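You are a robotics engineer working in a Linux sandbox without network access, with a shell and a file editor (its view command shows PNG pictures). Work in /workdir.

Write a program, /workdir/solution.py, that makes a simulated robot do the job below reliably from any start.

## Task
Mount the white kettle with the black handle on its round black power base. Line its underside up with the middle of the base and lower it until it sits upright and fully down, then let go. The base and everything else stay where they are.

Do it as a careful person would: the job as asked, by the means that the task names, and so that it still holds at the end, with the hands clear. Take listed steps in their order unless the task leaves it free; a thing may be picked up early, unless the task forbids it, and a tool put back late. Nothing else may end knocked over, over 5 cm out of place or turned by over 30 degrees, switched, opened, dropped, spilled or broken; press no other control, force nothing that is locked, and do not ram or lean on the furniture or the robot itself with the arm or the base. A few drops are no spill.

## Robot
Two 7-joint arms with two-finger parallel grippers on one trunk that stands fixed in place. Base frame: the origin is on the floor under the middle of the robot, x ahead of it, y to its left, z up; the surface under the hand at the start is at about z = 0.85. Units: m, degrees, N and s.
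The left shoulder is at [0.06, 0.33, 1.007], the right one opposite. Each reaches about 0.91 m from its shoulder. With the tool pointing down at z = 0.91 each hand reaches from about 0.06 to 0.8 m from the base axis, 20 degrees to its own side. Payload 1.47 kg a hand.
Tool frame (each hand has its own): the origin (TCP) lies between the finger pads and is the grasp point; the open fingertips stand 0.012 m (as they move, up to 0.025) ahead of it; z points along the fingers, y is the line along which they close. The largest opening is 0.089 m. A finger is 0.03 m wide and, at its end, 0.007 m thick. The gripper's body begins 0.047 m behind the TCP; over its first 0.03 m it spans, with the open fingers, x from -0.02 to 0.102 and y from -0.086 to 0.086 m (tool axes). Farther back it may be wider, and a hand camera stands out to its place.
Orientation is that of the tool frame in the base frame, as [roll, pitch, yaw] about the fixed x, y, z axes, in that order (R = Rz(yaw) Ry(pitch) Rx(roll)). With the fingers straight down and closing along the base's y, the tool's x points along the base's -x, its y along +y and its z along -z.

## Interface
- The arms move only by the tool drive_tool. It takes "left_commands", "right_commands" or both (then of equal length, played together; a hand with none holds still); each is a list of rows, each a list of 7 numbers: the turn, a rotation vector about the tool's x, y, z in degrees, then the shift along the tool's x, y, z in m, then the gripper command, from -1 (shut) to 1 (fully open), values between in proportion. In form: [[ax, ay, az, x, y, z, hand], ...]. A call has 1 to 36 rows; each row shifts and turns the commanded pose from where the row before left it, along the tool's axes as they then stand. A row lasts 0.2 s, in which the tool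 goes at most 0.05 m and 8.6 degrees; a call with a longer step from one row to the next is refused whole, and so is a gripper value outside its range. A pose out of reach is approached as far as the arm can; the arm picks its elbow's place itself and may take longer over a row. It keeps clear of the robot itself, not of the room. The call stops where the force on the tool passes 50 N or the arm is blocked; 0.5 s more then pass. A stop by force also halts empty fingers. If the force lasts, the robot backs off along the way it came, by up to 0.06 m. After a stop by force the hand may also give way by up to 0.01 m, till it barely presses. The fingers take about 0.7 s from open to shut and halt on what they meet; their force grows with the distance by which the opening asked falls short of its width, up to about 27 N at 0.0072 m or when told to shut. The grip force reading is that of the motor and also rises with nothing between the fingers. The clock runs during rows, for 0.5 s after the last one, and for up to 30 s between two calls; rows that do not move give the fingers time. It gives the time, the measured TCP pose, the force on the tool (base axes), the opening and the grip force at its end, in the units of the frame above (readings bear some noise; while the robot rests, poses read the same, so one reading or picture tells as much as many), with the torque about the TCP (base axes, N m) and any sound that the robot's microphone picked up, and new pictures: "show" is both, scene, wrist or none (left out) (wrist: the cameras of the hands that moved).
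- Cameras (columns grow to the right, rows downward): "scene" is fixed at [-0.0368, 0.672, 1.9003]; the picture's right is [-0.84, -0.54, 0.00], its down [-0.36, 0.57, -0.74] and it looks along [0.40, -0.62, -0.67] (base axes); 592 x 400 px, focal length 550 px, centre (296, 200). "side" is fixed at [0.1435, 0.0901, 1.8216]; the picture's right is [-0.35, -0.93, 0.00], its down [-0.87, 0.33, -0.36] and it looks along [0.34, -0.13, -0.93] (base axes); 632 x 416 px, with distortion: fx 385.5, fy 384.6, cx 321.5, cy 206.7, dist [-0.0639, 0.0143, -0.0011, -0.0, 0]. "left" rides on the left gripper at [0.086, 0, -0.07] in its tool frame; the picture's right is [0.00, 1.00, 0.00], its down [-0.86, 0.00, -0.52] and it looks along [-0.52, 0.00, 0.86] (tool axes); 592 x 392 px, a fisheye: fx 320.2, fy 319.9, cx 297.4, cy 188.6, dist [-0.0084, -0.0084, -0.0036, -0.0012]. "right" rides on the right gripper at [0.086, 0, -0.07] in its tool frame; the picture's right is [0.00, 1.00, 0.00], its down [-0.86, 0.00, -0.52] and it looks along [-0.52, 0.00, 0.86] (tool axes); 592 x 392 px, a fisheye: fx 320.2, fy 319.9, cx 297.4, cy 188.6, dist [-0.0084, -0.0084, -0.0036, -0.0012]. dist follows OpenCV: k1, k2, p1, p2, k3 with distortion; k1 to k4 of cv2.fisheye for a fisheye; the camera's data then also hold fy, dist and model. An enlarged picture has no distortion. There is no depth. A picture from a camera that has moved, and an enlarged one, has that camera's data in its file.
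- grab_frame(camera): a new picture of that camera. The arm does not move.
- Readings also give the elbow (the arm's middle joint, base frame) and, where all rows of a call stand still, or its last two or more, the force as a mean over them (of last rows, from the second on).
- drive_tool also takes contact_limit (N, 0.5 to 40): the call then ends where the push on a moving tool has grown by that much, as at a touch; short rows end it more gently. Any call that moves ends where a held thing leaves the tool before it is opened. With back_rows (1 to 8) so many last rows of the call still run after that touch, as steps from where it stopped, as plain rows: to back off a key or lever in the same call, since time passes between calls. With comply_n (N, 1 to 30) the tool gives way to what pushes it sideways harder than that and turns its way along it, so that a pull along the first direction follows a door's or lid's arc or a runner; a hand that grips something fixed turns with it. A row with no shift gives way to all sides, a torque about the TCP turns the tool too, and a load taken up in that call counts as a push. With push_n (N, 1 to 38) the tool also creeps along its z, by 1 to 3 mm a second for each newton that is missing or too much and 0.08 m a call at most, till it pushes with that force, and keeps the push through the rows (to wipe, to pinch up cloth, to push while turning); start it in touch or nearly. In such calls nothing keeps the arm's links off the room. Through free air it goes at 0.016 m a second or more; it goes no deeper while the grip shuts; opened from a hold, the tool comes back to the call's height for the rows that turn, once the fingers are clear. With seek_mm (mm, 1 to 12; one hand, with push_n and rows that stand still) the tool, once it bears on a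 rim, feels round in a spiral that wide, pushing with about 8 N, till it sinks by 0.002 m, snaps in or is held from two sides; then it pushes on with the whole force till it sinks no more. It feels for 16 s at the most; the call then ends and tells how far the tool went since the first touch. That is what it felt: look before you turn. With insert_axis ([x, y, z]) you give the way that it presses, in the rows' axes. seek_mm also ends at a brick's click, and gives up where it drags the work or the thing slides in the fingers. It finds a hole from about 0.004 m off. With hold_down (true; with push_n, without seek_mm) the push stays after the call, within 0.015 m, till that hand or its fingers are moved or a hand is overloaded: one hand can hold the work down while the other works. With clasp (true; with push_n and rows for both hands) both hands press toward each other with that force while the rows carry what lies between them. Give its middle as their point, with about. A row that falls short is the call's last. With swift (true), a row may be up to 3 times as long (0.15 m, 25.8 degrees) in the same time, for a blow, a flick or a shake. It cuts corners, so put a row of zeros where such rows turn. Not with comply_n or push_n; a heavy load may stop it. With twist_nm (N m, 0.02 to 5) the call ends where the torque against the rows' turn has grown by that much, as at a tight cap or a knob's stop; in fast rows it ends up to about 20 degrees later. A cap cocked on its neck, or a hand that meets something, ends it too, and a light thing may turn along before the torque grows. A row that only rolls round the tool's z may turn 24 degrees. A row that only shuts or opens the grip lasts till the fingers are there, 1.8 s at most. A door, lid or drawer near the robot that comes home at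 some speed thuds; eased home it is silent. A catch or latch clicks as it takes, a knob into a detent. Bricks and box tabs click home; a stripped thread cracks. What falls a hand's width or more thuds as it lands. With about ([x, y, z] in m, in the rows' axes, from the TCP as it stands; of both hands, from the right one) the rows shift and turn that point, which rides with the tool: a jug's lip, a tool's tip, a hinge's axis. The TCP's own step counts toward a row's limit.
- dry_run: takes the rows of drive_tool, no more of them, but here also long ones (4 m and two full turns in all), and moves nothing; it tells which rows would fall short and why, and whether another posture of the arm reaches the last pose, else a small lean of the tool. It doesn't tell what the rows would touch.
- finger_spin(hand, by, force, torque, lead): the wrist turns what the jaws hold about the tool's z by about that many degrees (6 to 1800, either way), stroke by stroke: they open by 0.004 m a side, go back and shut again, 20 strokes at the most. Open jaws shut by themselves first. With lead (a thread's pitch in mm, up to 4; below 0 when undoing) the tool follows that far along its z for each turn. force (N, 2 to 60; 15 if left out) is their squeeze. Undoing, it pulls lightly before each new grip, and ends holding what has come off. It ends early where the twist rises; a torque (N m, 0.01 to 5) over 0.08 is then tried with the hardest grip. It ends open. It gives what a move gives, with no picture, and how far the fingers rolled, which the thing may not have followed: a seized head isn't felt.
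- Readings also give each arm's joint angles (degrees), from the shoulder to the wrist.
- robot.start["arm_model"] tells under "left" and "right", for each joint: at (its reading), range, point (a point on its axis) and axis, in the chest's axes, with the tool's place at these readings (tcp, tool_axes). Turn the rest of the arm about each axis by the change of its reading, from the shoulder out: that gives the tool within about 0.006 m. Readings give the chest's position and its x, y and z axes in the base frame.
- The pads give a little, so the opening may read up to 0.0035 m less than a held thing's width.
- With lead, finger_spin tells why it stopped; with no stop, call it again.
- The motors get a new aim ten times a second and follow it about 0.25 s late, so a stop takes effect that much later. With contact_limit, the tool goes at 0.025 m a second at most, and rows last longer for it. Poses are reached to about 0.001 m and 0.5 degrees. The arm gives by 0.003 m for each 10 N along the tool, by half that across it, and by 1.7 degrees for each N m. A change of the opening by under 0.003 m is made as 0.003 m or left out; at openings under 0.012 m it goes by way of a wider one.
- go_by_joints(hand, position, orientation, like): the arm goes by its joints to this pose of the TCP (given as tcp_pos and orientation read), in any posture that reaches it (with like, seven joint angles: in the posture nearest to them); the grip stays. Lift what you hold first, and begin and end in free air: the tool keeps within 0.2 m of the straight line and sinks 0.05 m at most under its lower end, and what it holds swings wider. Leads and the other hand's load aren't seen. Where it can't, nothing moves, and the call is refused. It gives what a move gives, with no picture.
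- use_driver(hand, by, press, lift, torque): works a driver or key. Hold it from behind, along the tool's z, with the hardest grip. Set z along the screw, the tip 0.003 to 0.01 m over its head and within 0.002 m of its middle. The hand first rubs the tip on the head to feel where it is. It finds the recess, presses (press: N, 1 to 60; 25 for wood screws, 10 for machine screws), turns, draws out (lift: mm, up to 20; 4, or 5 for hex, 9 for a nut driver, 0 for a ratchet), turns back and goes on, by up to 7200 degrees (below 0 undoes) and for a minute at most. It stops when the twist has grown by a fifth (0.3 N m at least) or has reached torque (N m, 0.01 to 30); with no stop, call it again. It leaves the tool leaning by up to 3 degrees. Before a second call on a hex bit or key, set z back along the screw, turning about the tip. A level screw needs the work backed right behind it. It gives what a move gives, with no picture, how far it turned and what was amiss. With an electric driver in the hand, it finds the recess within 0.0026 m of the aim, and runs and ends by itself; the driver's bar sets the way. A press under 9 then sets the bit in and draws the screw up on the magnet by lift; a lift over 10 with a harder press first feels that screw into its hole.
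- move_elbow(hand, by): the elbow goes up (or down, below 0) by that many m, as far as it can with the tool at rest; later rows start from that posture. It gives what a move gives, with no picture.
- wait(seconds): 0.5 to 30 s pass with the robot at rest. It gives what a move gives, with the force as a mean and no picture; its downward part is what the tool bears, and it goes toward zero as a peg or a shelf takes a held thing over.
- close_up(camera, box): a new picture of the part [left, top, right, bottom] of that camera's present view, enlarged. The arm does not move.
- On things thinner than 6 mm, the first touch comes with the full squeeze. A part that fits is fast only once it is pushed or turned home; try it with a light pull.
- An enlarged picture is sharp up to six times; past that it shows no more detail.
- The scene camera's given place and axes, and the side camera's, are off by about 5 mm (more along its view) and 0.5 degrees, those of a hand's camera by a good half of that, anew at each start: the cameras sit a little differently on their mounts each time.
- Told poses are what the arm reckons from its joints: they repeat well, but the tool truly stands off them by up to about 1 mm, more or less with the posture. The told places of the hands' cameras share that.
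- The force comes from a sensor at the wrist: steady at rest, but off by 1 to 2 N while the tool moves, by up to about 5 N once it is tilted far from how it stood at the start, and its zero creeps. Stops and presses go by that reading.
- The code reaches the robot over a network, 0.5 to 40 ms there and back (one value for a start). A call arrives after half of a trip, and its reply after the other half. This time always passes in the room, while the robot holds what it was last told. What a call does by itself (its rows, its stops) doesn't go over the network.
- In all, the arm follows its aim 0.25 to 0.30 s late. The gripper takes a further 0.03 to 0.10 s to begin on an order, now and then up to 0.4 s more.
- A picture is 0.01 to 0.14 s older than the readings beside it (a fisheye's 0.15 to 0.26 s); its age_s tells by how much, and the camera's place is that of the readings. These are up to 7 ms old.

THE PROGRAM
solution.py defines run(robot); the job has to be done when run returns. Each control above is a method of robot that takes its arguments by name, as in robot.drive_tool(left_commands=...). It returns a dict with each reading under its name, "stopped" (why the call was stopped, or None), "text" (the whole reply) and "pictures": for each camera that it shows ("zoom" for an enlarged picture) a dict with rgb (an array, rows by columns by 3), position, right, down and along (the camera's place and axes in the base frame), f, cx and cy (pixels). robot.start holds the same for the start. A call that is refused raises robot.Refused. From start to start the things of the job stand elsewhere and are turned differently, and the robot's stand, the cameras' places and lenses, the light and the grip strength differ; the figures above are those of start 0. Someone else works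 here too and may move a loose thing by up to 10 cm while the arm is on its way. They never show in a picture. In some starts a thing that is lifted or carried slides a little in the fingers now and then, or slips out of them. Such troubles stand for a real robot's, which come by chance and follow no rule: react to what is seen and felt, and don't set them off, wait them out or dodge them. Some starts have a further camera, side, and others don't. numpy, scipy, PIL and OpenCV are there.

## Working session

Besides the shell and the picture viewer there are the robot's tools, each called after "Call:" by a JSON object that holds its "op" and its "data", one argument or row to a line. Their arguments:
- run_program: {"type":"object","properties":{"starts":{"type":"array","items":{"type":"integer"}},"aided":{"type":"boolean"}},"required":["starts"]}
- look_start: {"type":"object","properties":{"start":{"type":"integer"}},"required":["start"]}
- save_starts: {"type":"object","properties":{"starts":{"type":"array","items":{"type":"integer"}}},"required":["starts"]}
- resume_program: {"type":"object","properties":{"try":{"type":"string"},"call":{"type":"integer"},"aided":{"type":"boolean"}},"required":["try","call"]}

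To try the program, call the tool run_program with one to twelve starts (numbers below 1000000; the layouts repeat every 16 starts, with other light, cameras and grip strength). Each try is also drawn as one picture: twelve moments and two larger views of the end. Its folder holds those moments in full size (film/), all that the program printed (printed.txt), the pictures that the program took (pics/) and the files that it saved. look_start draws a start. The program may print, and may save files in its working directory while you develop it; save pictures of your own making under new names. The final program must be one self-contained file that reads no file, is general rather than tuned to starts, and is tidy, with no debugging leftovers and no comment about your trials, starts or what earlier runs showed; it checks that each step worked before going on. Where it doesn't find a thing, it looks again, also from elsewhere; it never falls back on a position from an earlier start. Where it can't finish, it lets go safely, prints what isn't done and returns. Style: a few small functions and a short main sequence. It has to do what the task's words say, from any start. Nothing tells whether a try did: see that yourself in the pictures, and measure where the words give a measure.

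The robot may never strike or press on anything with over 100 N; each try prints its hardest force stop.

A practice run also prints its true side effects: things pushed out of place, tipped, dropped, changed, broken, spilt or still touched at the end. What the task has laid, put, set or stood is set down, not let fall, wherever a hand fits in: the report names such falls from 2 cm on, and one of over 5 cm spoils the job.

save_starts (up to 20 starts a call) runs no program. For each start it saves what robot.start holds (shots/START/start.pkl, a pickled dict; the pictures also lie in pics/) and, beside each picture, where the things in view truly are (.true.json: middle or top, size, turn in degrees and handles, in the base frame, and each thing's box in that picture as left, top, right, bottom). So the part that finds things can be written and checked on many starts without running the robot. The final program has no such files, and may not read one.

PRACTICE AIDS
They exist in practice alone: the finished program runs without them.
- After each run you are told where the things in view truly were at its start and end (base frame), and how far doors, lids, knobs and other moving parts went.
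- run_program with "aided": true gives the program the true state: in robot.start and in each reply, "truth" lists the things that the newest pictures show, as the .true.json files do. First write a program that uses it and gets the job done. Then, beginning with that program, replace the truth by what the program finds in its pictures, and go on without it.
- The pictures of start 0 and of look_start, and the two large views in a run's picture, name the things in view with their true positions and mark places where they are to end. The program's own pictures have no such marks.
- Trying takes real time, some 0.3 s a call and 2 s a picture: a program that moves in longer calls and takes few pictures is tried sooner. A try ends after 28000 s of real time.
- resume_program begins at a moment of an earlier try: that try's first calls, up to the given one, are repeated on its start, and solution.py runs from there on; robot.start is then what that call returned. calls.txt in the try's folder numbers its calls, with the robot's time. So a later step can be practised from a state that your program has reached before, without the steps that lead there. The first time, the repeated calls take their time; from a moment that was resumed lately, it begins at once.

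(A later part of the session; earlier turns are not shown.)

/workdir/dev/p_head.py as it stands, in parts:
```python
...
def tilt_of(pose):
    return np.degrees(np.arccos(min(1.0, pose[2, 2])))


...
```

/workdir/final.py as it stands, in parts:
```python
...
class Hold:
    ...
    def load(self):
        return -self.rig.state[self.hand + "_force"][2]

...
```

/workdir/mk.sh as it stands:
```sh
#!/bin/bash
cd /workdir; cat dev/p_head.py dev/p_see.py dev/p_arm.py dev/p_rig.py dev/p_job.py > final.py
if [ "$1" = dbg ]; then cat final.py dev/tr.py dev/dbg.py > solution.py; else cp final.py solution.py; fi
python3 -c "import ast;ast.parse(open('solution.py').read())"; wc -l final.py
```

Call:
{"op": "run_program", "data": {
  "starts": [111,104,15,105,127,120,124,116],
  "aided": true
}}

```text
start 111: the program ran to its end; ended at 154 s after 86 calls; force stops 0; side effects: none; picture: runs/033_start111/film.png
truly, at the start (base frame, m): kettle middle [0.447, 0.084, 0.948], turned 0.0 degrees; kettle base top [0.844, 0.04, 0.867], turned -1.0 degrees; kettle lid middle [0.419, 0.084, 1.049], turned to -0.0 degrees (shut 0.0, open 82.0); kettle switch middle [0.472, -0.013, 0.872], turned to -0.0 degrees (shut 0.0, open 14.0); measuring jug middle [0.598, -0.165, 0.922], turned -90.0 degrees; rice bowl middle [0.615, 0.315, 0.884], turned -90.0 degrees; saucer middle [0.665, 0.167, 0.86], turned -90.0 degrees
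truly, at the end (base frame, m): kettle middle [0.847, 0.006, 0.964], turned -92.0 degrees; kettle base top [0.844, 0.04, 0.867], turned -1.0 degrees
truly, parts that move: kettle lid turns from 0 (shut) to 82 (open) degrees: -0 at the start, -0 to -0 on the way, -0 at the end; kettle switch turns from 0 (shut) to 14 (open) degrees: -0 at the start, -0 to -0 on the way, 0 at the end; kitchen scale tare button slides from 0 (shut) to 2 (open) mm: -0 at the start, -0 to -0 on the way, -0 at the end; electric pot heat dial turns from 210 (shut) to 0 (open) degrees: 210 at the start, 210 to 210 on the way, 210 at the end
survey e[0 4 0] 0.1 0 [2, 8] 3 cord None
approach right side 1.0 dip 45 cost 0.6 e[1 0 0] 0.1 -0 80
carry 0.3/-88 0.2/-90 0.2/-91 0.2/-94 0.2/-93 0.3/-94
   re 104 e[-5  4  0] 1.1 0 K-B [ 5 -3 16] tilt 0.4 yaw -92 F [ 0  0 -6] 23 est 1
inspect None 0.6 [127, 120] [2, 8] K-B [ 4 -3 16] tilt 0.0 yaw -92
The kettle sits on its base.
time 154.1

start 104: the program ran to its end; ended at 216 s after 123 calls; force stops 0; side effects: none; picture: runs/033_start104/film.png
truly, at the start (base frame, m): kettle middle [0.268, 0.08, 0.948], turned 5.0 degrees; kettle base top [0.773, 0.048, 0.867], turned -110.0 degrees; kettle lid middle [0.24, 0.078, 1.049], turned to -0.0 degrees (shut 0.0, open 82.0); measuring jug middle [0.498, -0.115, 0.922], turned -90.0 degrees; rice bowl middle [0.515, 0.365, 0.884], turned -90.0 degrees; kettle switch middle [0.301, -0.014, 0.872], turned to -0.0 degrees (shut 0.0, open 14.0); saucer middle [0.565, 0.217, 0.86], turned -90.0 degrees; electric pot heat dial middle [0.593, -0.28, 0.902], turned to 210.0 degrees (shut 210.0, open 0.0); kitchen scale tare button middle [0.675, 0.271, 0.869], slid to -0.0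 (shut 0.0, open 0.002); electric pot lid middle [0.723, -0.28, 1.065], turned -90.0 degrees; teaspoon middle [0.485, 0.605, 0.857], turned -68.0 degrees; ramekin middle [0.648, 0.525, 0.901], turned -90.0 degrees; electric pot middle [0.723, -0.28, 0.945], turned -90.0 degrees; kitchen scale middle [0.765, 0.32, 0.859], turned -94.0 degrees
truly, at the end (base frame, m): kettle middle [0.761, 0.075, 0.964], turned 120.0 degrees; kettle base top [0.773, 0.048, 0.867], turned -110.0 degrees
truly, parts that move: kettle lid turns from 0 (shut) to 82 (open) degrees: -0 at the start, -0 to -0 on the way, -0 at the end; kettle switch turns from 0 (shut) to 14 (open) degrees: -0 at the start, -0 to -0 on the way, 0 at the end; electric pot heat dial turns from 210 (shut) to 0 (open) degrees: 210 at the start, 210 to 210 on the way, 210 at the end; kitchen scale tare button slides from 0 (shut) to 2 (open) mm: -0 at the start, -0 to -0 on the way, -0 at the end
survey e[4 1 0] 0.6 1 [5, 7] 3 cord -50
 ! approach the kettle has been moved K-B [-487   -6    0] tilt 0.0 yaw 2 -14
Attempt 1: the kettle has been moved.
survey e[ 8 -1  0] 0.7 -1 [5, 7] 3 cord None
approach left side -1.0 dip 45 cost 1.11 e[ 4 -3  0] 0.3 -0 62
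   st 126 e[ 7  1 -4] 0.5 -0 K-B [-481   -5    0] tilt 0.0 yaw 1 F [-1  0  0] 23 est 478
carry 0.9/115 0.7/110 0.3/120 0.1/126 0.1/119 0.0/118 0.0/118
   re 90 e[ 6 -7  0] 0.7 0 K-B [-2 -1 16] tilt 0.5 yaw 119 F [ 0 -1 -6] 23 est 5
   re 90 e[ 5 -8  0] 0.5 0 K-B [ 2  3 16] tilt 0.0 yaw 119 F [ 0  0 -7] 23 est 1
inspect None 0.8 [119, 101] [4, 6] K-B [ 4  0 16] tilt 0.0 yaw 120
The kettle sits on its base.
time 216.1

start 15: the program ran to its end; ended at 158 s after 94 calls; force stops 0; side effects: none; picture: runs/033_start15/film.png
truly, at the start (base frame, m): kettle middle [0.447, 0.084, 0.948], turned 0.0 degrees; kettle base top [0.844, 0.04, 0.867], turned -1.0 degrees; kettle lid middle [0.419, 0.084, 1.049], turned to -0.0 degrees (shut 0.0, open 82.0); kettle switch middle [0.472, -0.013, 0.872], turned to -0.0 degrees (shut 0.0, open 14.0); measuring jug middle [0.598, -0.165, 0.922], turned -90.0 degrees; rice bowl middle [0.615, 0.315, 0.884], turned -90.0 degrees; electric pot heat dial middle [0.693, -0.33, 0.902], turned to 210.0 degrees (shut 210.0, open 0.0); saucer middle [0.665, 0.167, 0.86], turned -90.0 degrees
truly, at the end (base frame, m): kettle middle [0.823, 0.066, 0.964], turned 122.0 degrees; kettle base top [0.844, 0.04, 0.867], turned -1.0 degrees
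truly, parts that move: kettle lid turns from 0 (shut) to 82 (open) degrees: -0 at the start, -0 to -0 on the way, -0 at the end; kettle switch turns from 0 (shut) to 14 (open) degrees: -0 at the start, -0 to -0 on the way, 0 at the end; electric pot heat dial turns from 210 (shut) to 0 (open) degrees: 210 at the start, 210 to 210 on the way, 210 at the end; kitchen scale tare button slides from 0 (shut) to 2 (open) mm: -0 at the start, -0 to -0 on the way, -0 at the end
survey e[ 2 -8  0] 0.8 0 [7, 14] 3 cord None
approach left side -1.0 dip 45 cost 0.58 e[ 0 -1  0] 0.6 -0 58
   ha 94 e[ 2 -9 -7] 0.7 -0 K-B [-82  11  36] tilt 0.7 yaw 99 F [ 0  0 -8] 23 est 75
carry 0.3/115 0.2/116 0.2/121 0.1/121 0.0/121 0.0/121
   re 75 e[ -4 -14  -1] 0.8 0 K-B [-5 -3 17] tilt 0.8 yaw 122 F [ 0  0 -6] 23 est 3
   stop drive_tool stopped in row 2 (left hand): the force on the tool changed  [-0.3, -0.3, -8.3]
   re 76 e[ -3 -14  -1] 0.9 1 K-B [-3 -1 17] tilt 1.2 yaw 123 F [ 0  0 -6] 23 est 2
inspect None 0.6 [124, 72] [5, 3] K-B [-5 -1 16] tilt 0.0 yaw 122
The kettle sits on its base.
time 157.7

start 105: the program ran to its end; ended at 177 s after 100 calls; force stops 0; side effects: none; picture: runs/033_start105/film.png
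truly, at the start (base frame, m): kettle middle [0.338, 0.158, 0.948], turned 77.0 degrees; kettle base top [0.846, 0.139, 0.867], turned 179.0 degrees; kettle lid middle [0.331, 0.13, 1.049], turned to -0.0 degrees (shut 0.0, open 82.0); kettle switch middle [0.437, 0.16, 0.872], turned to -0.0 degrees (shut 0.0, open 14.0); electric pot heat dial middle [0.643, -0.28, 0.902], turned to 210.0 degrees (shut 210.0, open 0.0); measuring jug middle [0.548, -0.115, 0.922], turned -90.0 degrees; rice bowl middle [0.565, 0.365, 0.884], turned -90.0 degrees; saucer middle [0.615, 0.217, 0.86], turned -90.0 degrees; electric pot lid middle [0.773, -0.28, 1.065], turned -90.0 degrees; electric pot middle [0.773, -0.28, 0.945], turned -90.0 degrees; kitchen scale tare button middle [0.725, 0.271, 0.869], slid to -0.0 (shut 0.0, open 0.002); teaspoon middle [0.535, 0.605, 0.857], turned -68.0 degrees
truly, at the end (base frame, m): kettle middle [0.841, 0.109, 0.964], turned -99.0 degrees; kettle base top [0.849, 0.143, 0.867], turned -176.0 degrees
truly, parts that move: kettle lid turns from 0 (shut) to 82 (open) degrees: -0 at the start, -0 to -0 on the way, -0 at the end; kettle switch turns from 0 (shut) to 14 (open) degrees: -0 at the start, -0 to -0 on the way, 0 at the end; electric pot heat dial turns from 210 (shut) to 0 (open) degrees: 210 at the start, 210 to 210 on the way, 210 at the end; kitchen scale tare button slides from 0 (shut) to 2 (open) mm: -0 at the start, -0 to -0 on the way, -0 at the end
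survey e[-2 -3  0] 0.2 -0 [5, 4] 3 cord None
approach left side 1.0 dip 45 cost 1.03 e[-1 -1  0] 0.3 0 81
carry 0.5/-119 0.3/-105 0.3/-109 0.2/-115 0.1/-96 0.1/-100 0.0/-99 0.0/-96
   re 36 e[6 2 0] 1.5 0 K-B [-5 -6 17] tilt 0.7 yaw -97 F [ 0  0 -3] 23 est 1
inspect None 0.3 [138, 88] [4, 1] K-B [-3 -3 16] tilt 0.0 yaw -99
The kettle sits on its base.
time 177.0

start 127: the program ran to its end; ended at 156 s after 86 calls; force stops 0; side effects: none; picture: runs/033_start127/film.png
truly, at the start (base frame, m): kettle middle [0.447, 0.084, 0.948], turned 0.0 degrees; kettle base top [0.844, 0.04, 0.867], turned -1.0 degrees; kettle lid middle [0.419, 0.084, 1.049], turned to -0.0 degrees (shut 0.0, open 82.0); kettle switch middle [0.472, -0.013, 0.872], turned to -0.0 degrees (shut 0.0, open 14.0); measuring jug middle [0.598, -0.165, 0.922], turned -90.0 degrees; rice bowl middle [0.615, 0.315, 0.884], turned -90.0 degrees; saucer middle [0.665, 0.167, 0.86], turned -90.0 degrees; electric pot heat dial middle [0.693, -0.33, 0.902], turned to 210.0 degrees (shut 210.0, open 0.0)
truly, at the end (base frame, m): kettle middle [0.842, 0.008, 0.964], turned -91.0 degrees; kettle base top [0.844, 0.04, 0.867], turned -1.0 degrees
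truly, parts that move: kettle lid turns from 0 (shut) to 82 (open) degrees: -0 at the start, -0 to -0 on the way, -0 at the end; kettle switch turns from 0 (shut) to 14 (open) degrees: -0 at the start, -0 to -0 on the way, 0 at the end; electric pot heat dial turns from 210 (shut) to 0 (open) degrees: 210 at the start, 210 to 210 on the way, 210 at the end; kitchen scale tare button slides from 0 (shut) to 2 (open) mm: -0 at the start, -0 to -0 on the way, -0 at the end
survey e[0 0 0] 0.5 0 [2, 10] 3 cord None
approach right side 1.0 dip 45 cost 0.57 e[0 2 0] 0.4 -0 77
carry 0.4/-94 0.4/-91 0.3/-88 0.3/-91 0.2/-91 0.2/-91
   re 120 e[ 1 -1 -1] 0.2 -0 K-B [-2  0 17] tilt 0.6 yaw -91 F [ 0  1 -4] 23 est 1
inspect None 0.7 [136, 102] [1, 3] K-B [-2 -1 16] tilt 0.0 yaw -91
The kettle sits on its base.
time 155.5

start 120: the program ran to its end; ended at 213 s after 117 calls; force stops 0; side effects: none; picture: runs/033_start120/film.png
truly, at the start (base frame, m): kettle middle [0.268, 0.08, 0.948], turned 5.0 degrees; kettle base top [0.773, 0.048, 0.867], turned -110.0 degrees; kettle lid middle [0.24, 0.078, 1.049], turned to -0.0 degrees (shut 0.0, open 82.0); measuring jug middle [0.498, -0.115, 0.922], turned -90.0 degrees; kettle switch middle [0.301, -0.014, 0.872], turned to -0.0 degrees (shut 0.0, open 14.0); electric pot heat dial middle [0.593, -0.28, 0.902], turned to 210.0 degrees (shut 210.0, open 0.0); rice bowl middle [0.515, 0.365, 0.884], turned -90.0 degrees; saucer middle [0.565, 0.217, 0.86], turned -90.0 degrees; electric pot lid middle [0.723, -0.28, 1.065], turned -90.0 degrees; electric pot middle [0.723, -0.28, 0.945], turned -90.0 degrees
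truly, at the end (base frame, m): kettle middle [0.76, 0.075, 0.964], turned 116.0 degrees; kettle base top [0.773, 0.048, 0.867], turned -110.0 degrees
truly, parts that move: kettle lid turns from 0 (shut) to 82 (open) degrees: -0 at the start, -0 to -0 on the way, -0 at the end; kettle switch turns from 0 (shut) to 14 (open) degrees: -0 at the start, -0 to -0 on the way, 0 at the end; electric pot heat dial turns from 210 (shut) to 0 (open) degrees: 210 at the start, 210 to 210 on the way, 210 at the end; kitchen scale tare button slides from 0 (shut) to 2 (open) mm: -0 at the start, -0 to -0 on the way, -0 at the end
survey e[0 0 0] 0.1 1 [1, 4] 3 cord None
 ! approach the kettle has been moved K-B [-513  -44    0] tilt 0.0 yaw -5 -14
Attempt 1: the kettle has been moved.
survey e[-2 -5  0] 0.2 0 [2, 3] 3 cord None
approach left side -1.0 dip 45 cost 1.28 e[0 0 0] 0.4 1 71
carry 1.4/127 1.0/108 0.3/124 0.2/120 0.1/118 0.0/118 0.0/119
   re 102 e[-4 -4 -1] 0.8 -0 K-B [ 1 -1 17] tilt 0.6 yaw 115 F [ 0  0 -6] 23 est 1
inspect None 0.4 [112, 121] [3, 0] K-B [ 1  0 16] tilt 0.0 yaw 116
The kettle sits on its base.
time 213.4

start 124: the program ran to its end; ended at 234 s after 161 calls; force stops 0; side effects: none; picture: runs/033_start124/film.png
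truly, at the start (base frame, m): kettle middle [0.319, 0.116, 0.948], turned -84.0 degrees; kettle base top [0.81, 0.02, 0.867], turned -154.0 degrees; kettle lid middle [0.317, 0.144, 1.049], turned to -0.0 degrees (shut 0.0, open 82.0); electric pot heat dial middle [0.593, -0.33, 0.902], turned to 210.0 degrees (shut 210.0, open 0.0); measuring jug middle [0.498, -0.165, 0.922], turned -90.0 degrees; electric pot lid middle [0.723, -0.33, 1.065], turned -90.0 degrees; kettle switch middle [0.226, 0.081, 0.872], turned to 0.0 degrees (shut 0.0, open 14.0); rice bowl middle [0.515, 0.315, 0.884], turned -90.0 degrees; saucer middle [0.565, 0.167, 0.86], turned -90.0 degrees; electric pot middle [0.723, -0.33, 0.945], turned -90.0 degrees; kitchen scale tare button middle [0.675, 0.221, 0.869], slid to -0.0 (shut 0.0, open 0.002)
truly, at the end (base frame, m): kettle middle [0.779, 0.013, 0.965], turned -163.0 degrees
truly, parts that move: kettle lid turns from 0 (shut) to 82 (open) degrees: -0 at the start, -0 to -0 on the way, -0 at the end; electric pot heat dial turns from 210 (shut) to 0 (open) degrees: 210 at the start, 210 to 210 on the way, 210 at the end; kettle switch turns from 0 (shut) to 14 (open) degrees: 0 at the start, 0 to 0 on the way, 0 at the end; kitchen scale tare button slides from 0 (shut) to 2 (open) mm: -0 at the start, -0 to -0 on the way, -0 at the end
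survey e[-5 -2  0] 0.3 0 [17, 6] 3 cord -15
 ! approach the kettle has been moved K-B [-507  206    0] tilt 0.0 yaw -85 -10
Attempt 1: the kettle has been moved.
survey e[-6 -1  0] 0.2 -0 [17, 7] 3 cord -10
approach left side 1.0 dip 45 cost 1.0 e[ 5 -3  0] 0.3 -0 68
carry 0.7/-173 0.7/-169 0.5/-173 0.1/-159 0.0/-166 0.0/-162 0.0/-165
   re 75 e[-6  1 -1] 0.6 -0 K-B [-29   7  22] tilt 4.5 yaw -162 F [ 0  0 -5] 23 est 28
   re 75 e[-6  1  0] 0.3 0 K-B [-1  2 16] tilt 0.0 yaw -160 F [-7  1 -6] 23 est 0
   re 76 e[-7  2  0] 0.5 0 K-B [ 0  1 16] tilt 0.0 yaw -160 F [-9  2 -5] 23 est 1
inspect None 0.5 [108, 109] [2, 5] K-B [-1  5 17] tilt 0.0 yaw -163
The kettle sits on its base.
time 234.0

start 116: the program ran to its end; ended at 244 s after 159 calls; force stops 0; side effects: none; picture: runs/033_start116/film.png
truly, at the start (base frame, m): kettle middle [0.325, 0.141, 0.948], turned -171.0 degrees; kettle base top [0.833, 0.059, 0.867], turned 48.0 degrees; kettle lid middle [0.353, 0.145, 1.049], turned to -0.0 degrees (shut 0.0, open 82.0); measuring jug middle [0.548, -0.115, 0.922], turned -90.0 degrees; kettle switch middle [0.286, 0.233, 0.872], turned to -0.0 degrees (shut 0.0, open 14.0); electric pot heat dial middle [0.643, -0.28, 0.902], turned to 210.0 degrees (shut 210.0, open 0.0); rice bowl middle [0.565, 0.365, 0.884], turned -90.0 degrees; electric pot lid middle [0.773, -0.28, 1.065], turned -90.0 degrees
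truly, at the end (base frame, m): kettle middle [0.804, 0.077, 0.964], turned 157.0 degrees; kettle base top [0.829, 0.069, 0.867], turned 46.0 degrees
truly, parts that move: kettle lid turns from 0 (shut) to 82 (open) degrees: -0 at the start, -0 to -0 on the way, -0 at the end; kettle switch turns from 0 (shut) to 14 (open) degrees: -0 at the start, -0 to -0 on the way, 0 at the end; electric pot heat dial turns from 210 (shut) to 0 (open) degrees: 210 at the start, 210 to 210 on the way, 210 at the end; kitchen scale tare button slides from 0 (shut) to 2 (open) mm: -0 at the start, -0 to -0 on the way, -0 at the end
survey e[ 4 -3  0] 0.1 0 [1, 4] 3 cord 100
 ! approach the kettle has been moved K-B [-467   -9    0] tilt 0.0 yaw -164 0
Attempt 1: the kettle has been moved.
survey e[ 4 -2  0] 0.1 -0 [0, 3] 3 cord 100
approach right side -1.0 dip 45 cost 0.3 e[ 0 -1  0] 1.0 -1 68
carry 0.2/160 0.1/161 0.0/162 0.0/161 0.0/160 0.0/159
   re 75 e[ 4 -2  1] 0.4 -0 K-B [  8 -35  22] tilt 4.9 yaw 159 F [ 0  0 -6] 23 est 37
   re 82 e[5 0 0] 0.3 1 K-B [ 0 -4 16] tilt 0.0 yaw 155 F [ 0 -1 -8] 23 est 7
   re 81 e[ 6 -1 -2] 0.6 0 K-B [ 5 -7 18] tilt 1.6 yaw 156 F [-1  3 -5] 23 est 5
inspect None 0.1 [122, 110] [6, 8] K-B [ 3 -4 16] tilt 0.0 yaw 157
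The kettle sits on its base.
time 244.2
```

```bash
cd /workdir && cat > dev/sl.py <<'E'
import pickle,sys,numpy as np
exec(open('dev/p_head.py').read())
np.set_printoptions(suppress=True,linewidth=220,precision=1)
for r in sys.argv[1:]:
  L=pickle.load(open(f'runs/{r}/log.pkl','rb')); B0=None; print(r)
  for i,l in enumerate(L):
    if l['name']!='drive_tool' or 'move' not in l['by'] or not ('slide_in' in l['by'] or 'release' in l['by']): continue
    hand='left' if 'left_commands' in l['args'] else 'right'; K,B=l['K'],l['B']; B0=B if B0 is None else B0
    print(' ',i,'low' if 'lower' in l['by'] else 'mov','K-B0',((K-B0)[:3,3]*1000).round(),f'tilt {tilt_of(K):.1f}','B',((B-B0)[:2,3]*1000).round(),'F',np.array(l[hand+'_force']),'w',round(l[hand+'_gripper_width']*1000,1),'stop' if l['stopped'] else '')
E
python3 dev/sl.py 033_start116 033_start124 026_start30 026_start4
```

```text
033_start116
  91 mov K-B0 [  7. -36.  35.] tilt 5.1 B [0. 0.] F [-0.2  0.5 -8.6] w 23.2 
  97 mov K-B0 [  2. -22.  22.] tilt 4.7 B [0. 0.] F [-0.3  0.3 -6.4] w 22.9 
  102 mov K-B0 [ -1. -15.  21.] tilt 4.2 B [0. 0.] F [-0.4  0.2 -7.5] w 22.9 
  103 low K-B0 [  0. -15.  21.] tilt 4.1 B [0. 0.] F [ 0.6  0.7 -5.4] w 22.9 stop
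  108 mov K-B0 [-2. -9. 20.] tilt 3.2 B [0. 0.] F [ 0.3  0.3 -7.9] w 22.9 
  109 low K-B0 [-1. -9. 20.] tilt 3.2 B [0. 0.] F [ 0.3  0.3 -5. ] w 22.9 stop
  114 mov K-B0 [-2. -7. 20.] tilt 3.0 B [0. 0.] F [ 0.9 -1.2 -7.1] w 22.9 
  115 low K-B0 [-3. -7. 19.] tilt 3.0 B [0. 0.] F [ 0.1 -0.5 -4.9] w 22.9 stop
  120 mov K-B0 [-4. -7. 20.] tilt 3.0 B [0. 0.] F [ 1.2 -1.5 -6.9] w 22.9 
  121 low K-B0 [-4. -8. 20.] tilt 2.9 B [0. 0.] F [-0.2 -0.8 -5.2] w 22.9 stop
  126 mov K-B0 [-6. -8. 20.] tilt 2.8 B [0. 0.] F [ 0.  -3.1 -5.8] w 22.9 
  131 mov K-B0 [-4. -1. 17.] tilt 0.7 B [-2.  3.] F [-1.  -3.8 -5.5] w 23.2 
  136 mov K-B0 [-4.  1. 17.] tilt 0.6 B [-2.  4.] F [-0.9 -4.4 -6.2] w 23.2 
  141 mov K-B0 [-1.  4. 18.] tilt 1.1 B [-5. 11.] F [-0.9  2.6 -7. ] w 23.2 
  142 low K-B0 [ 0.  3. 18.] tilt 1.5 B [-5. 11.] F [-1.3  2.1 -5.4] w 23.2 stop
  147 low K-B0 [ 1.  3. 18.] tilt 1.9 B [-5. 11.] F [-1.8  2.5 -4.5] w 22.9 stop
033_start124
  98 mov K-B0 [-33.   6.  33.] tilt 6.0 B [0. 0.] F [-0.3 -0.2 -8.4] w 23.1 
  104 mov K-B0 [-27.   5.  22.] tilt 5.0 B [0. 0.] F [-0.8  1.  -5.7] w 22.7 
  109 mov K-B0 [-20.   3.  22.] tilt 4.6 B [0. 0.] F [-4.   0.7 -4.3] w 22.7 
  114 mov K-B0 [-14.   0.  20.] tilt 3.2 B [0. 0.] F [-5.9  0.  -5.2] w 22.7 
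  119 mov K-B0 [-9.  0. 19.] tilt 2.6 B [0. 0.] F [-6.6  0.4 -4.6] w 22.7 
  124 mov K-B0 [-6. -0. 18.] tilt 1.5 B [0. 0.] F [-6.7  0.4 -5.4] w 23.1 
  129 mov K-B0 [-4.  1. 17.] tilt 1.0 B [0. 0.] F [-6.8  0.9 -6. ] w 23.1 
  134 mov K-B0 [-1. -0. 16.] tilt 0.0 B [ 0. -3.] F [-7.7  0.9 -6.2] w 23.1 
  139 mov K-B0 [-1. -1. 16.] tilt 0.0 B [ 0. -3.] F [-7.5  0.8 -5.6] w 23.1 
  144 mov K-B0 [-0. -2. 16.] tilt 0.0 B [ 0. -3.] F [-8.8  1.8 -5.1] w 23.1 
  149 low K-B0 [-2. -0. 16.] tilt 0.0 B [ 0. -3.] F [-2.8  0.5 -5.3] w 23.1 stop
026_start30
  74 mov K-B0 [-34.  12.  38.] tilt 5.3 B [0. 0.] F [ 0.1  0.  -8.2] w 23.2 
  80 mov K-B0 [-27.   8.  23.] tilt 5.2 B [0. 0.] F [-2.   0.8 -4.5] w 23.2 
  85 mov K-B0 [-19.   6.  21.] tilt 4.0 B [0. 0.] F [-2.6  1.3 -5.4] w 23.2 
  90 mov K-B0 [-14.   5.  21.] tilt 3.6 B [1. 1.] F [-4.   3.1 -4.9] w 23.2 
  95 mov K-B0 [-11.   4.  19.] tilt 2.8 B [1. 1.] F [-5.1  4.7 -4.3] w 23.2 
  100 mov K-B0 [-9.  2. 19.] tilt 2.1 B [1. 1.] F [-6.4  7.6 -4.2] w 23.2 
  105 mov K-B0 [-7.  2. 18.] tilt 1.5 B [1. 1.] F [-7.5  9.  -3.6] w 23.2 
  110 mov K-B0 [-6. -0. 17.] tilt 0.5 B [1. 0.] F [-8.5 10.  -2.8] w 23.7 
  115 mov K-B0 [-4. -1. 17.] tilt 0.0 B [ 1. -1.] F [-9.9 10.8 -2.4] w 23.7 
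  120 mov K-B0 [-2. -3. 16.] tilt 0.0 B [ 1. -4.] F [-8.3  9.3 -3.8] w 23.9 
  125 low K-B0 [-3. -1. 16.] tilt 0.0 B [ 1. -4.] F [-4.1  3.2 -4.4] w 23.9 stop
026_start4
  68 mov K-B0 [ 14. -22.  27.] tilt 6.8 B [0. 0.] F [ -0.8  -0.8 -10.8] w 22.8 
  74 mov K-B0 [  2. -24.  23.] tilt 5.8 B [0. 0.] F [ -0.8  -1.5 -10.1] w 22.8 
  75 low K-B0 [  3. -24.  24.] tilt 5.8 B [0. 0.] F [-0.4 -1.7 -7.3] w 22.8 stop
  80 mov K-B0 [  1. -17.  22.] tilt 5.0 B [0. 0.] F [-0.7 -1.5 -8.3] w 22.8 
  85 mov K-B0 [  1. -11.  22.] tilt 4.0 B [0. 0.] F [-1.1 -1.4 -9.7] w 22.8 
  86 low K-B0 [  2. -12.  22.] tilt 4.3 B [0. 0.] F [-0.6 -1.5 -7.6] w 22.8 stop
  91 mov K-B0 [-2. -8. 21.] tilt 3.8 B [0. 0.] F [-0.9 -1.9 -7.4] w 22.8 
  96 mov K-B0 [-2. -8. 20.] tilt 2.9 B [0. 0.] F [-1.3 -2.4 -9.8] w 22.8 
  97 low K-B0 [-1. -7. 20.] tilt 3.0 B [0. 0.] F [-0.5 -1.6 -7.8] w 22.8 stop
  102 mov K-B0 [-1. -6. 19.] tilt 2.7 B [0. 0.] F [ 0.1 -4.1 -8.9] w 22.8 
  103 low K-B0 [-1. -5. 19.] tilt 2.6 B [0. 0.] F [-0.4 -2.9 -7.8] w 22.8 stop
  108 mov K-B0 [-3. -4. 17.] tilt 1.3 B [-1.  1.] F [ 0.9 -4.6 -9.6] w 22.8 
  109 low K-B0 [-3. -5. 18.] tilt 1.3 B [-1.  1.] F [-0.6 -3.8 -7.3] w 22.8 stop
  114 mov K-B0 [-5. -5. 19.] tilt 2.0 B [-1.  1.] F [-2.3 -4.5 -6.2] w 22.8 
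  119 mov K-B0 [-6. -5. 19.] tilt 2.5 B [-1.  1.] F [-2.3 -4.7 -7.1] w 22.8 
  124 low K-B0 [-6. -5. 19.] tilt 2.4 B [-1.  1.] F [-1.3 -3.5 -7.1] w 22.8 stop
```

```bash
cd /workdir && ./mk.sh && awk 'length>120{print FILENAME": "FNR": "length": "$0}' final.py; sed -n '/^def choose_grip/,$p' final.py
```

```text
871 final.py
def choose_grip(rig, scene, tried):
    """The hand, grip and first posture with the most room all the way; steep and untried grips are preferred."""
    plans, failed = [], [choice for choice, kettle in tried if gap(kettle, scene.kettle) < 0.02]
    for choice in itertools.product(OTHER, (-1, 1), (30, 38, 45)):
        hand, side, dip = choice
        grip = handle_grip(side, np.radians(dip))
        cost, posture = plan_pick(rig, hand, grip, scene.kettle, scene.bases[hand], scene.posts)
        plans.append((cost - 0.01 * dip + 0.3 * failed.count(choice), choice, grip, posture))
    cost, choice, grip, posture = min(plans, key=lambda plan: plan[0])
    if cost > 10:
        raise Trouble("no hand gets to the handle")
    tried.append((choice, scene.kettle))
    return choice[0], grip, posture


def approach(rig, scene, hand, grip, posture):
    """Come down beside the handle and put one of the open fingers through its loop."""
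    if not rig.swing(hand, posture):
        raise Trouble("the hand did not get over the handle")
    rig.set_jaws(hand, AJAR)
    for back, up in WAY_IN:
        confirm_kettle(rig, scene, hand)
        before, goal = rig.tool(hand), backed_off(scene.kettle @ grip, back, up)
        if rig.follow(hand, [goal], 0.005, contact_limit=5) and distance(rig.tool(hand), goal) > 0.006:
            rig.follow(hand, [before], 0.01)
            raise Trouble("the hand met something on its way to the handle")
    return Hold(rig, scene, hand, grip)


def confirm_kettle(rig, scene, hand):
    kettle, score = fit(rig.look(hand), scene.kettle, kettle_edges, STANDING)
    if score < SURE or gap(kettle, scene.kettle) > 0.02:
        raise Trouble("the kettle has been moved")
    scene.kettle = at_height(kettle, scene.kettle[2, 3] - COUNTER_Z)


def carry(hold):
    """Lift the kettle and take it over the base in short legs, making up for any slide in the fingers."""
    rig, scene, hand = hold.rig, hold.scene, hold.hand
    start = at_height(hold.pose(), CARRY_HEIGHT + hold.rise)
    hold.move([start])
    for _ in range(12):
        scene.follow_base(rig, hold.watcher, hold.watch(hold.pose() @ SLIPS, HANGING))
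        if hold.slipping() and gap(scene.kettle, start) < gap(scene.kettle, hold.base):
            raise Trouble("the handle slipped in the fingers")
        cost, _, route = plan_carry(rig, hand, rig.joints(hand)[None], scene.kettle, hold.base, hold.grip, scene.posts)
        route = frame(hold.rise * UP) @ route
        away = np.array([np.linalg.norm(deviation(pose, route[0]) * [1, 1, 0, 0, 0, 0.15]) for pose in route])
        if away[-1] < 0.03:
            hold.way_back = []
            return
        if cost > 10:
            break
        hold.way_back.insert(0, route[0])
        hold.move(route[np.maximum.accumulate(away) < 0.12], contact_limit=5)
    raise Trouble("the way to the base is blocked")


def upright(kettle, place):
    return frame(place, yaw_of(kettle) * UP)


def line_up(hold):
    """Lower the kettle into the middle of the base; where it lands aside, raise it a little and correct."""
    for _ in range(5):
        raised = max(hold.pose()[2, 3], COUNTER_Z + SEAT_HEIGHT + 0.013)
        hold.move([at_height(hold.pose(), raised - COUNTER_Z)])
        hold.move([upright(hold.pose(), [*hold.base[:2, 3], raised])], contact_limit=5)
        hold.touch_down()
        if gap(hold.pose(), hold.base) < 0.003 and tilt_of(hold.pose()) < 2.5:
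            return


def slide_in(hold, way):
    """Bring the foot in at a slant, so that its edge pushes a cord that lies in the dish out of the way."""
    def slanted(short, lift):
        toe = hold.base[:3, 3] + (FOOT_RADIUS - short) * way + (SEAT_HEIGHT + lift) * UP
        slant = np.radians(5.5) * np.sqrt(max(short, 0) / 0.03)
        return frame(toe, slant * np.cross(UP, way)) @ upright(hold.pose(), -FOOT_RADIUS * way)

    hold.move([slanted(0.035, 0.015)], contact_limit=5)
    weight = hold.load()
    hold.touch_down()
    for short in (0.024, 0.016, 0.01, 0.006, 0.003, 0.001, -0.001, -0.002, -0.002):
        hold.move([slanted(short, 0.0005)], step=0.002, contact_limit=12)
        if hold.load() > weight - 2:
            hold.lower(0.01)
        hold.watch_resting()


def mount(rig, scene, tried):
    hold = approach(rig, scene, *choose_grip(rig, scene, tried))
    try:
        hold.close()
        carry(hold)
        if scene.cord is None:
            line_up(hold)
        else:
            slide_in(hold, scene.cord)
    finally:
        hold.release()


def run(robot):
    rig, scene, tried, lost = Rig(robot), Scene(), [], True
    for attempt in range(8):
        eyes = LOOKOUTS[attempt % 2] if lost else eyes
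        try:
            if lost:
                scene.survey(rig, eyes)
            mount(rig, scene, tried)
            fault, lost = scene.inspect(rig, eyes[-1]), False
        except (Trouble, robot.Refused) as trouble:
            fault, lost = trouble, True
        if not fault:
            print("The kettle sits on its base.")
            return
        print(f"Attempt {attempt + 1}: {fault}.")
    print("Not done: the kettle does not sit upright and fully down on its base.")
```

```bash
cd /workdir && ./mk.sh && wc -l solution.py && cmp solution.py final.py && grep -n -i "truth\|debug" solution.py | head; ls
```

```text
871 final.py
871 solution.py
dev
final.py
mk.sh
mont.py
pics
res.sh
runs
shots
show.py
solution.py
start0
v
```

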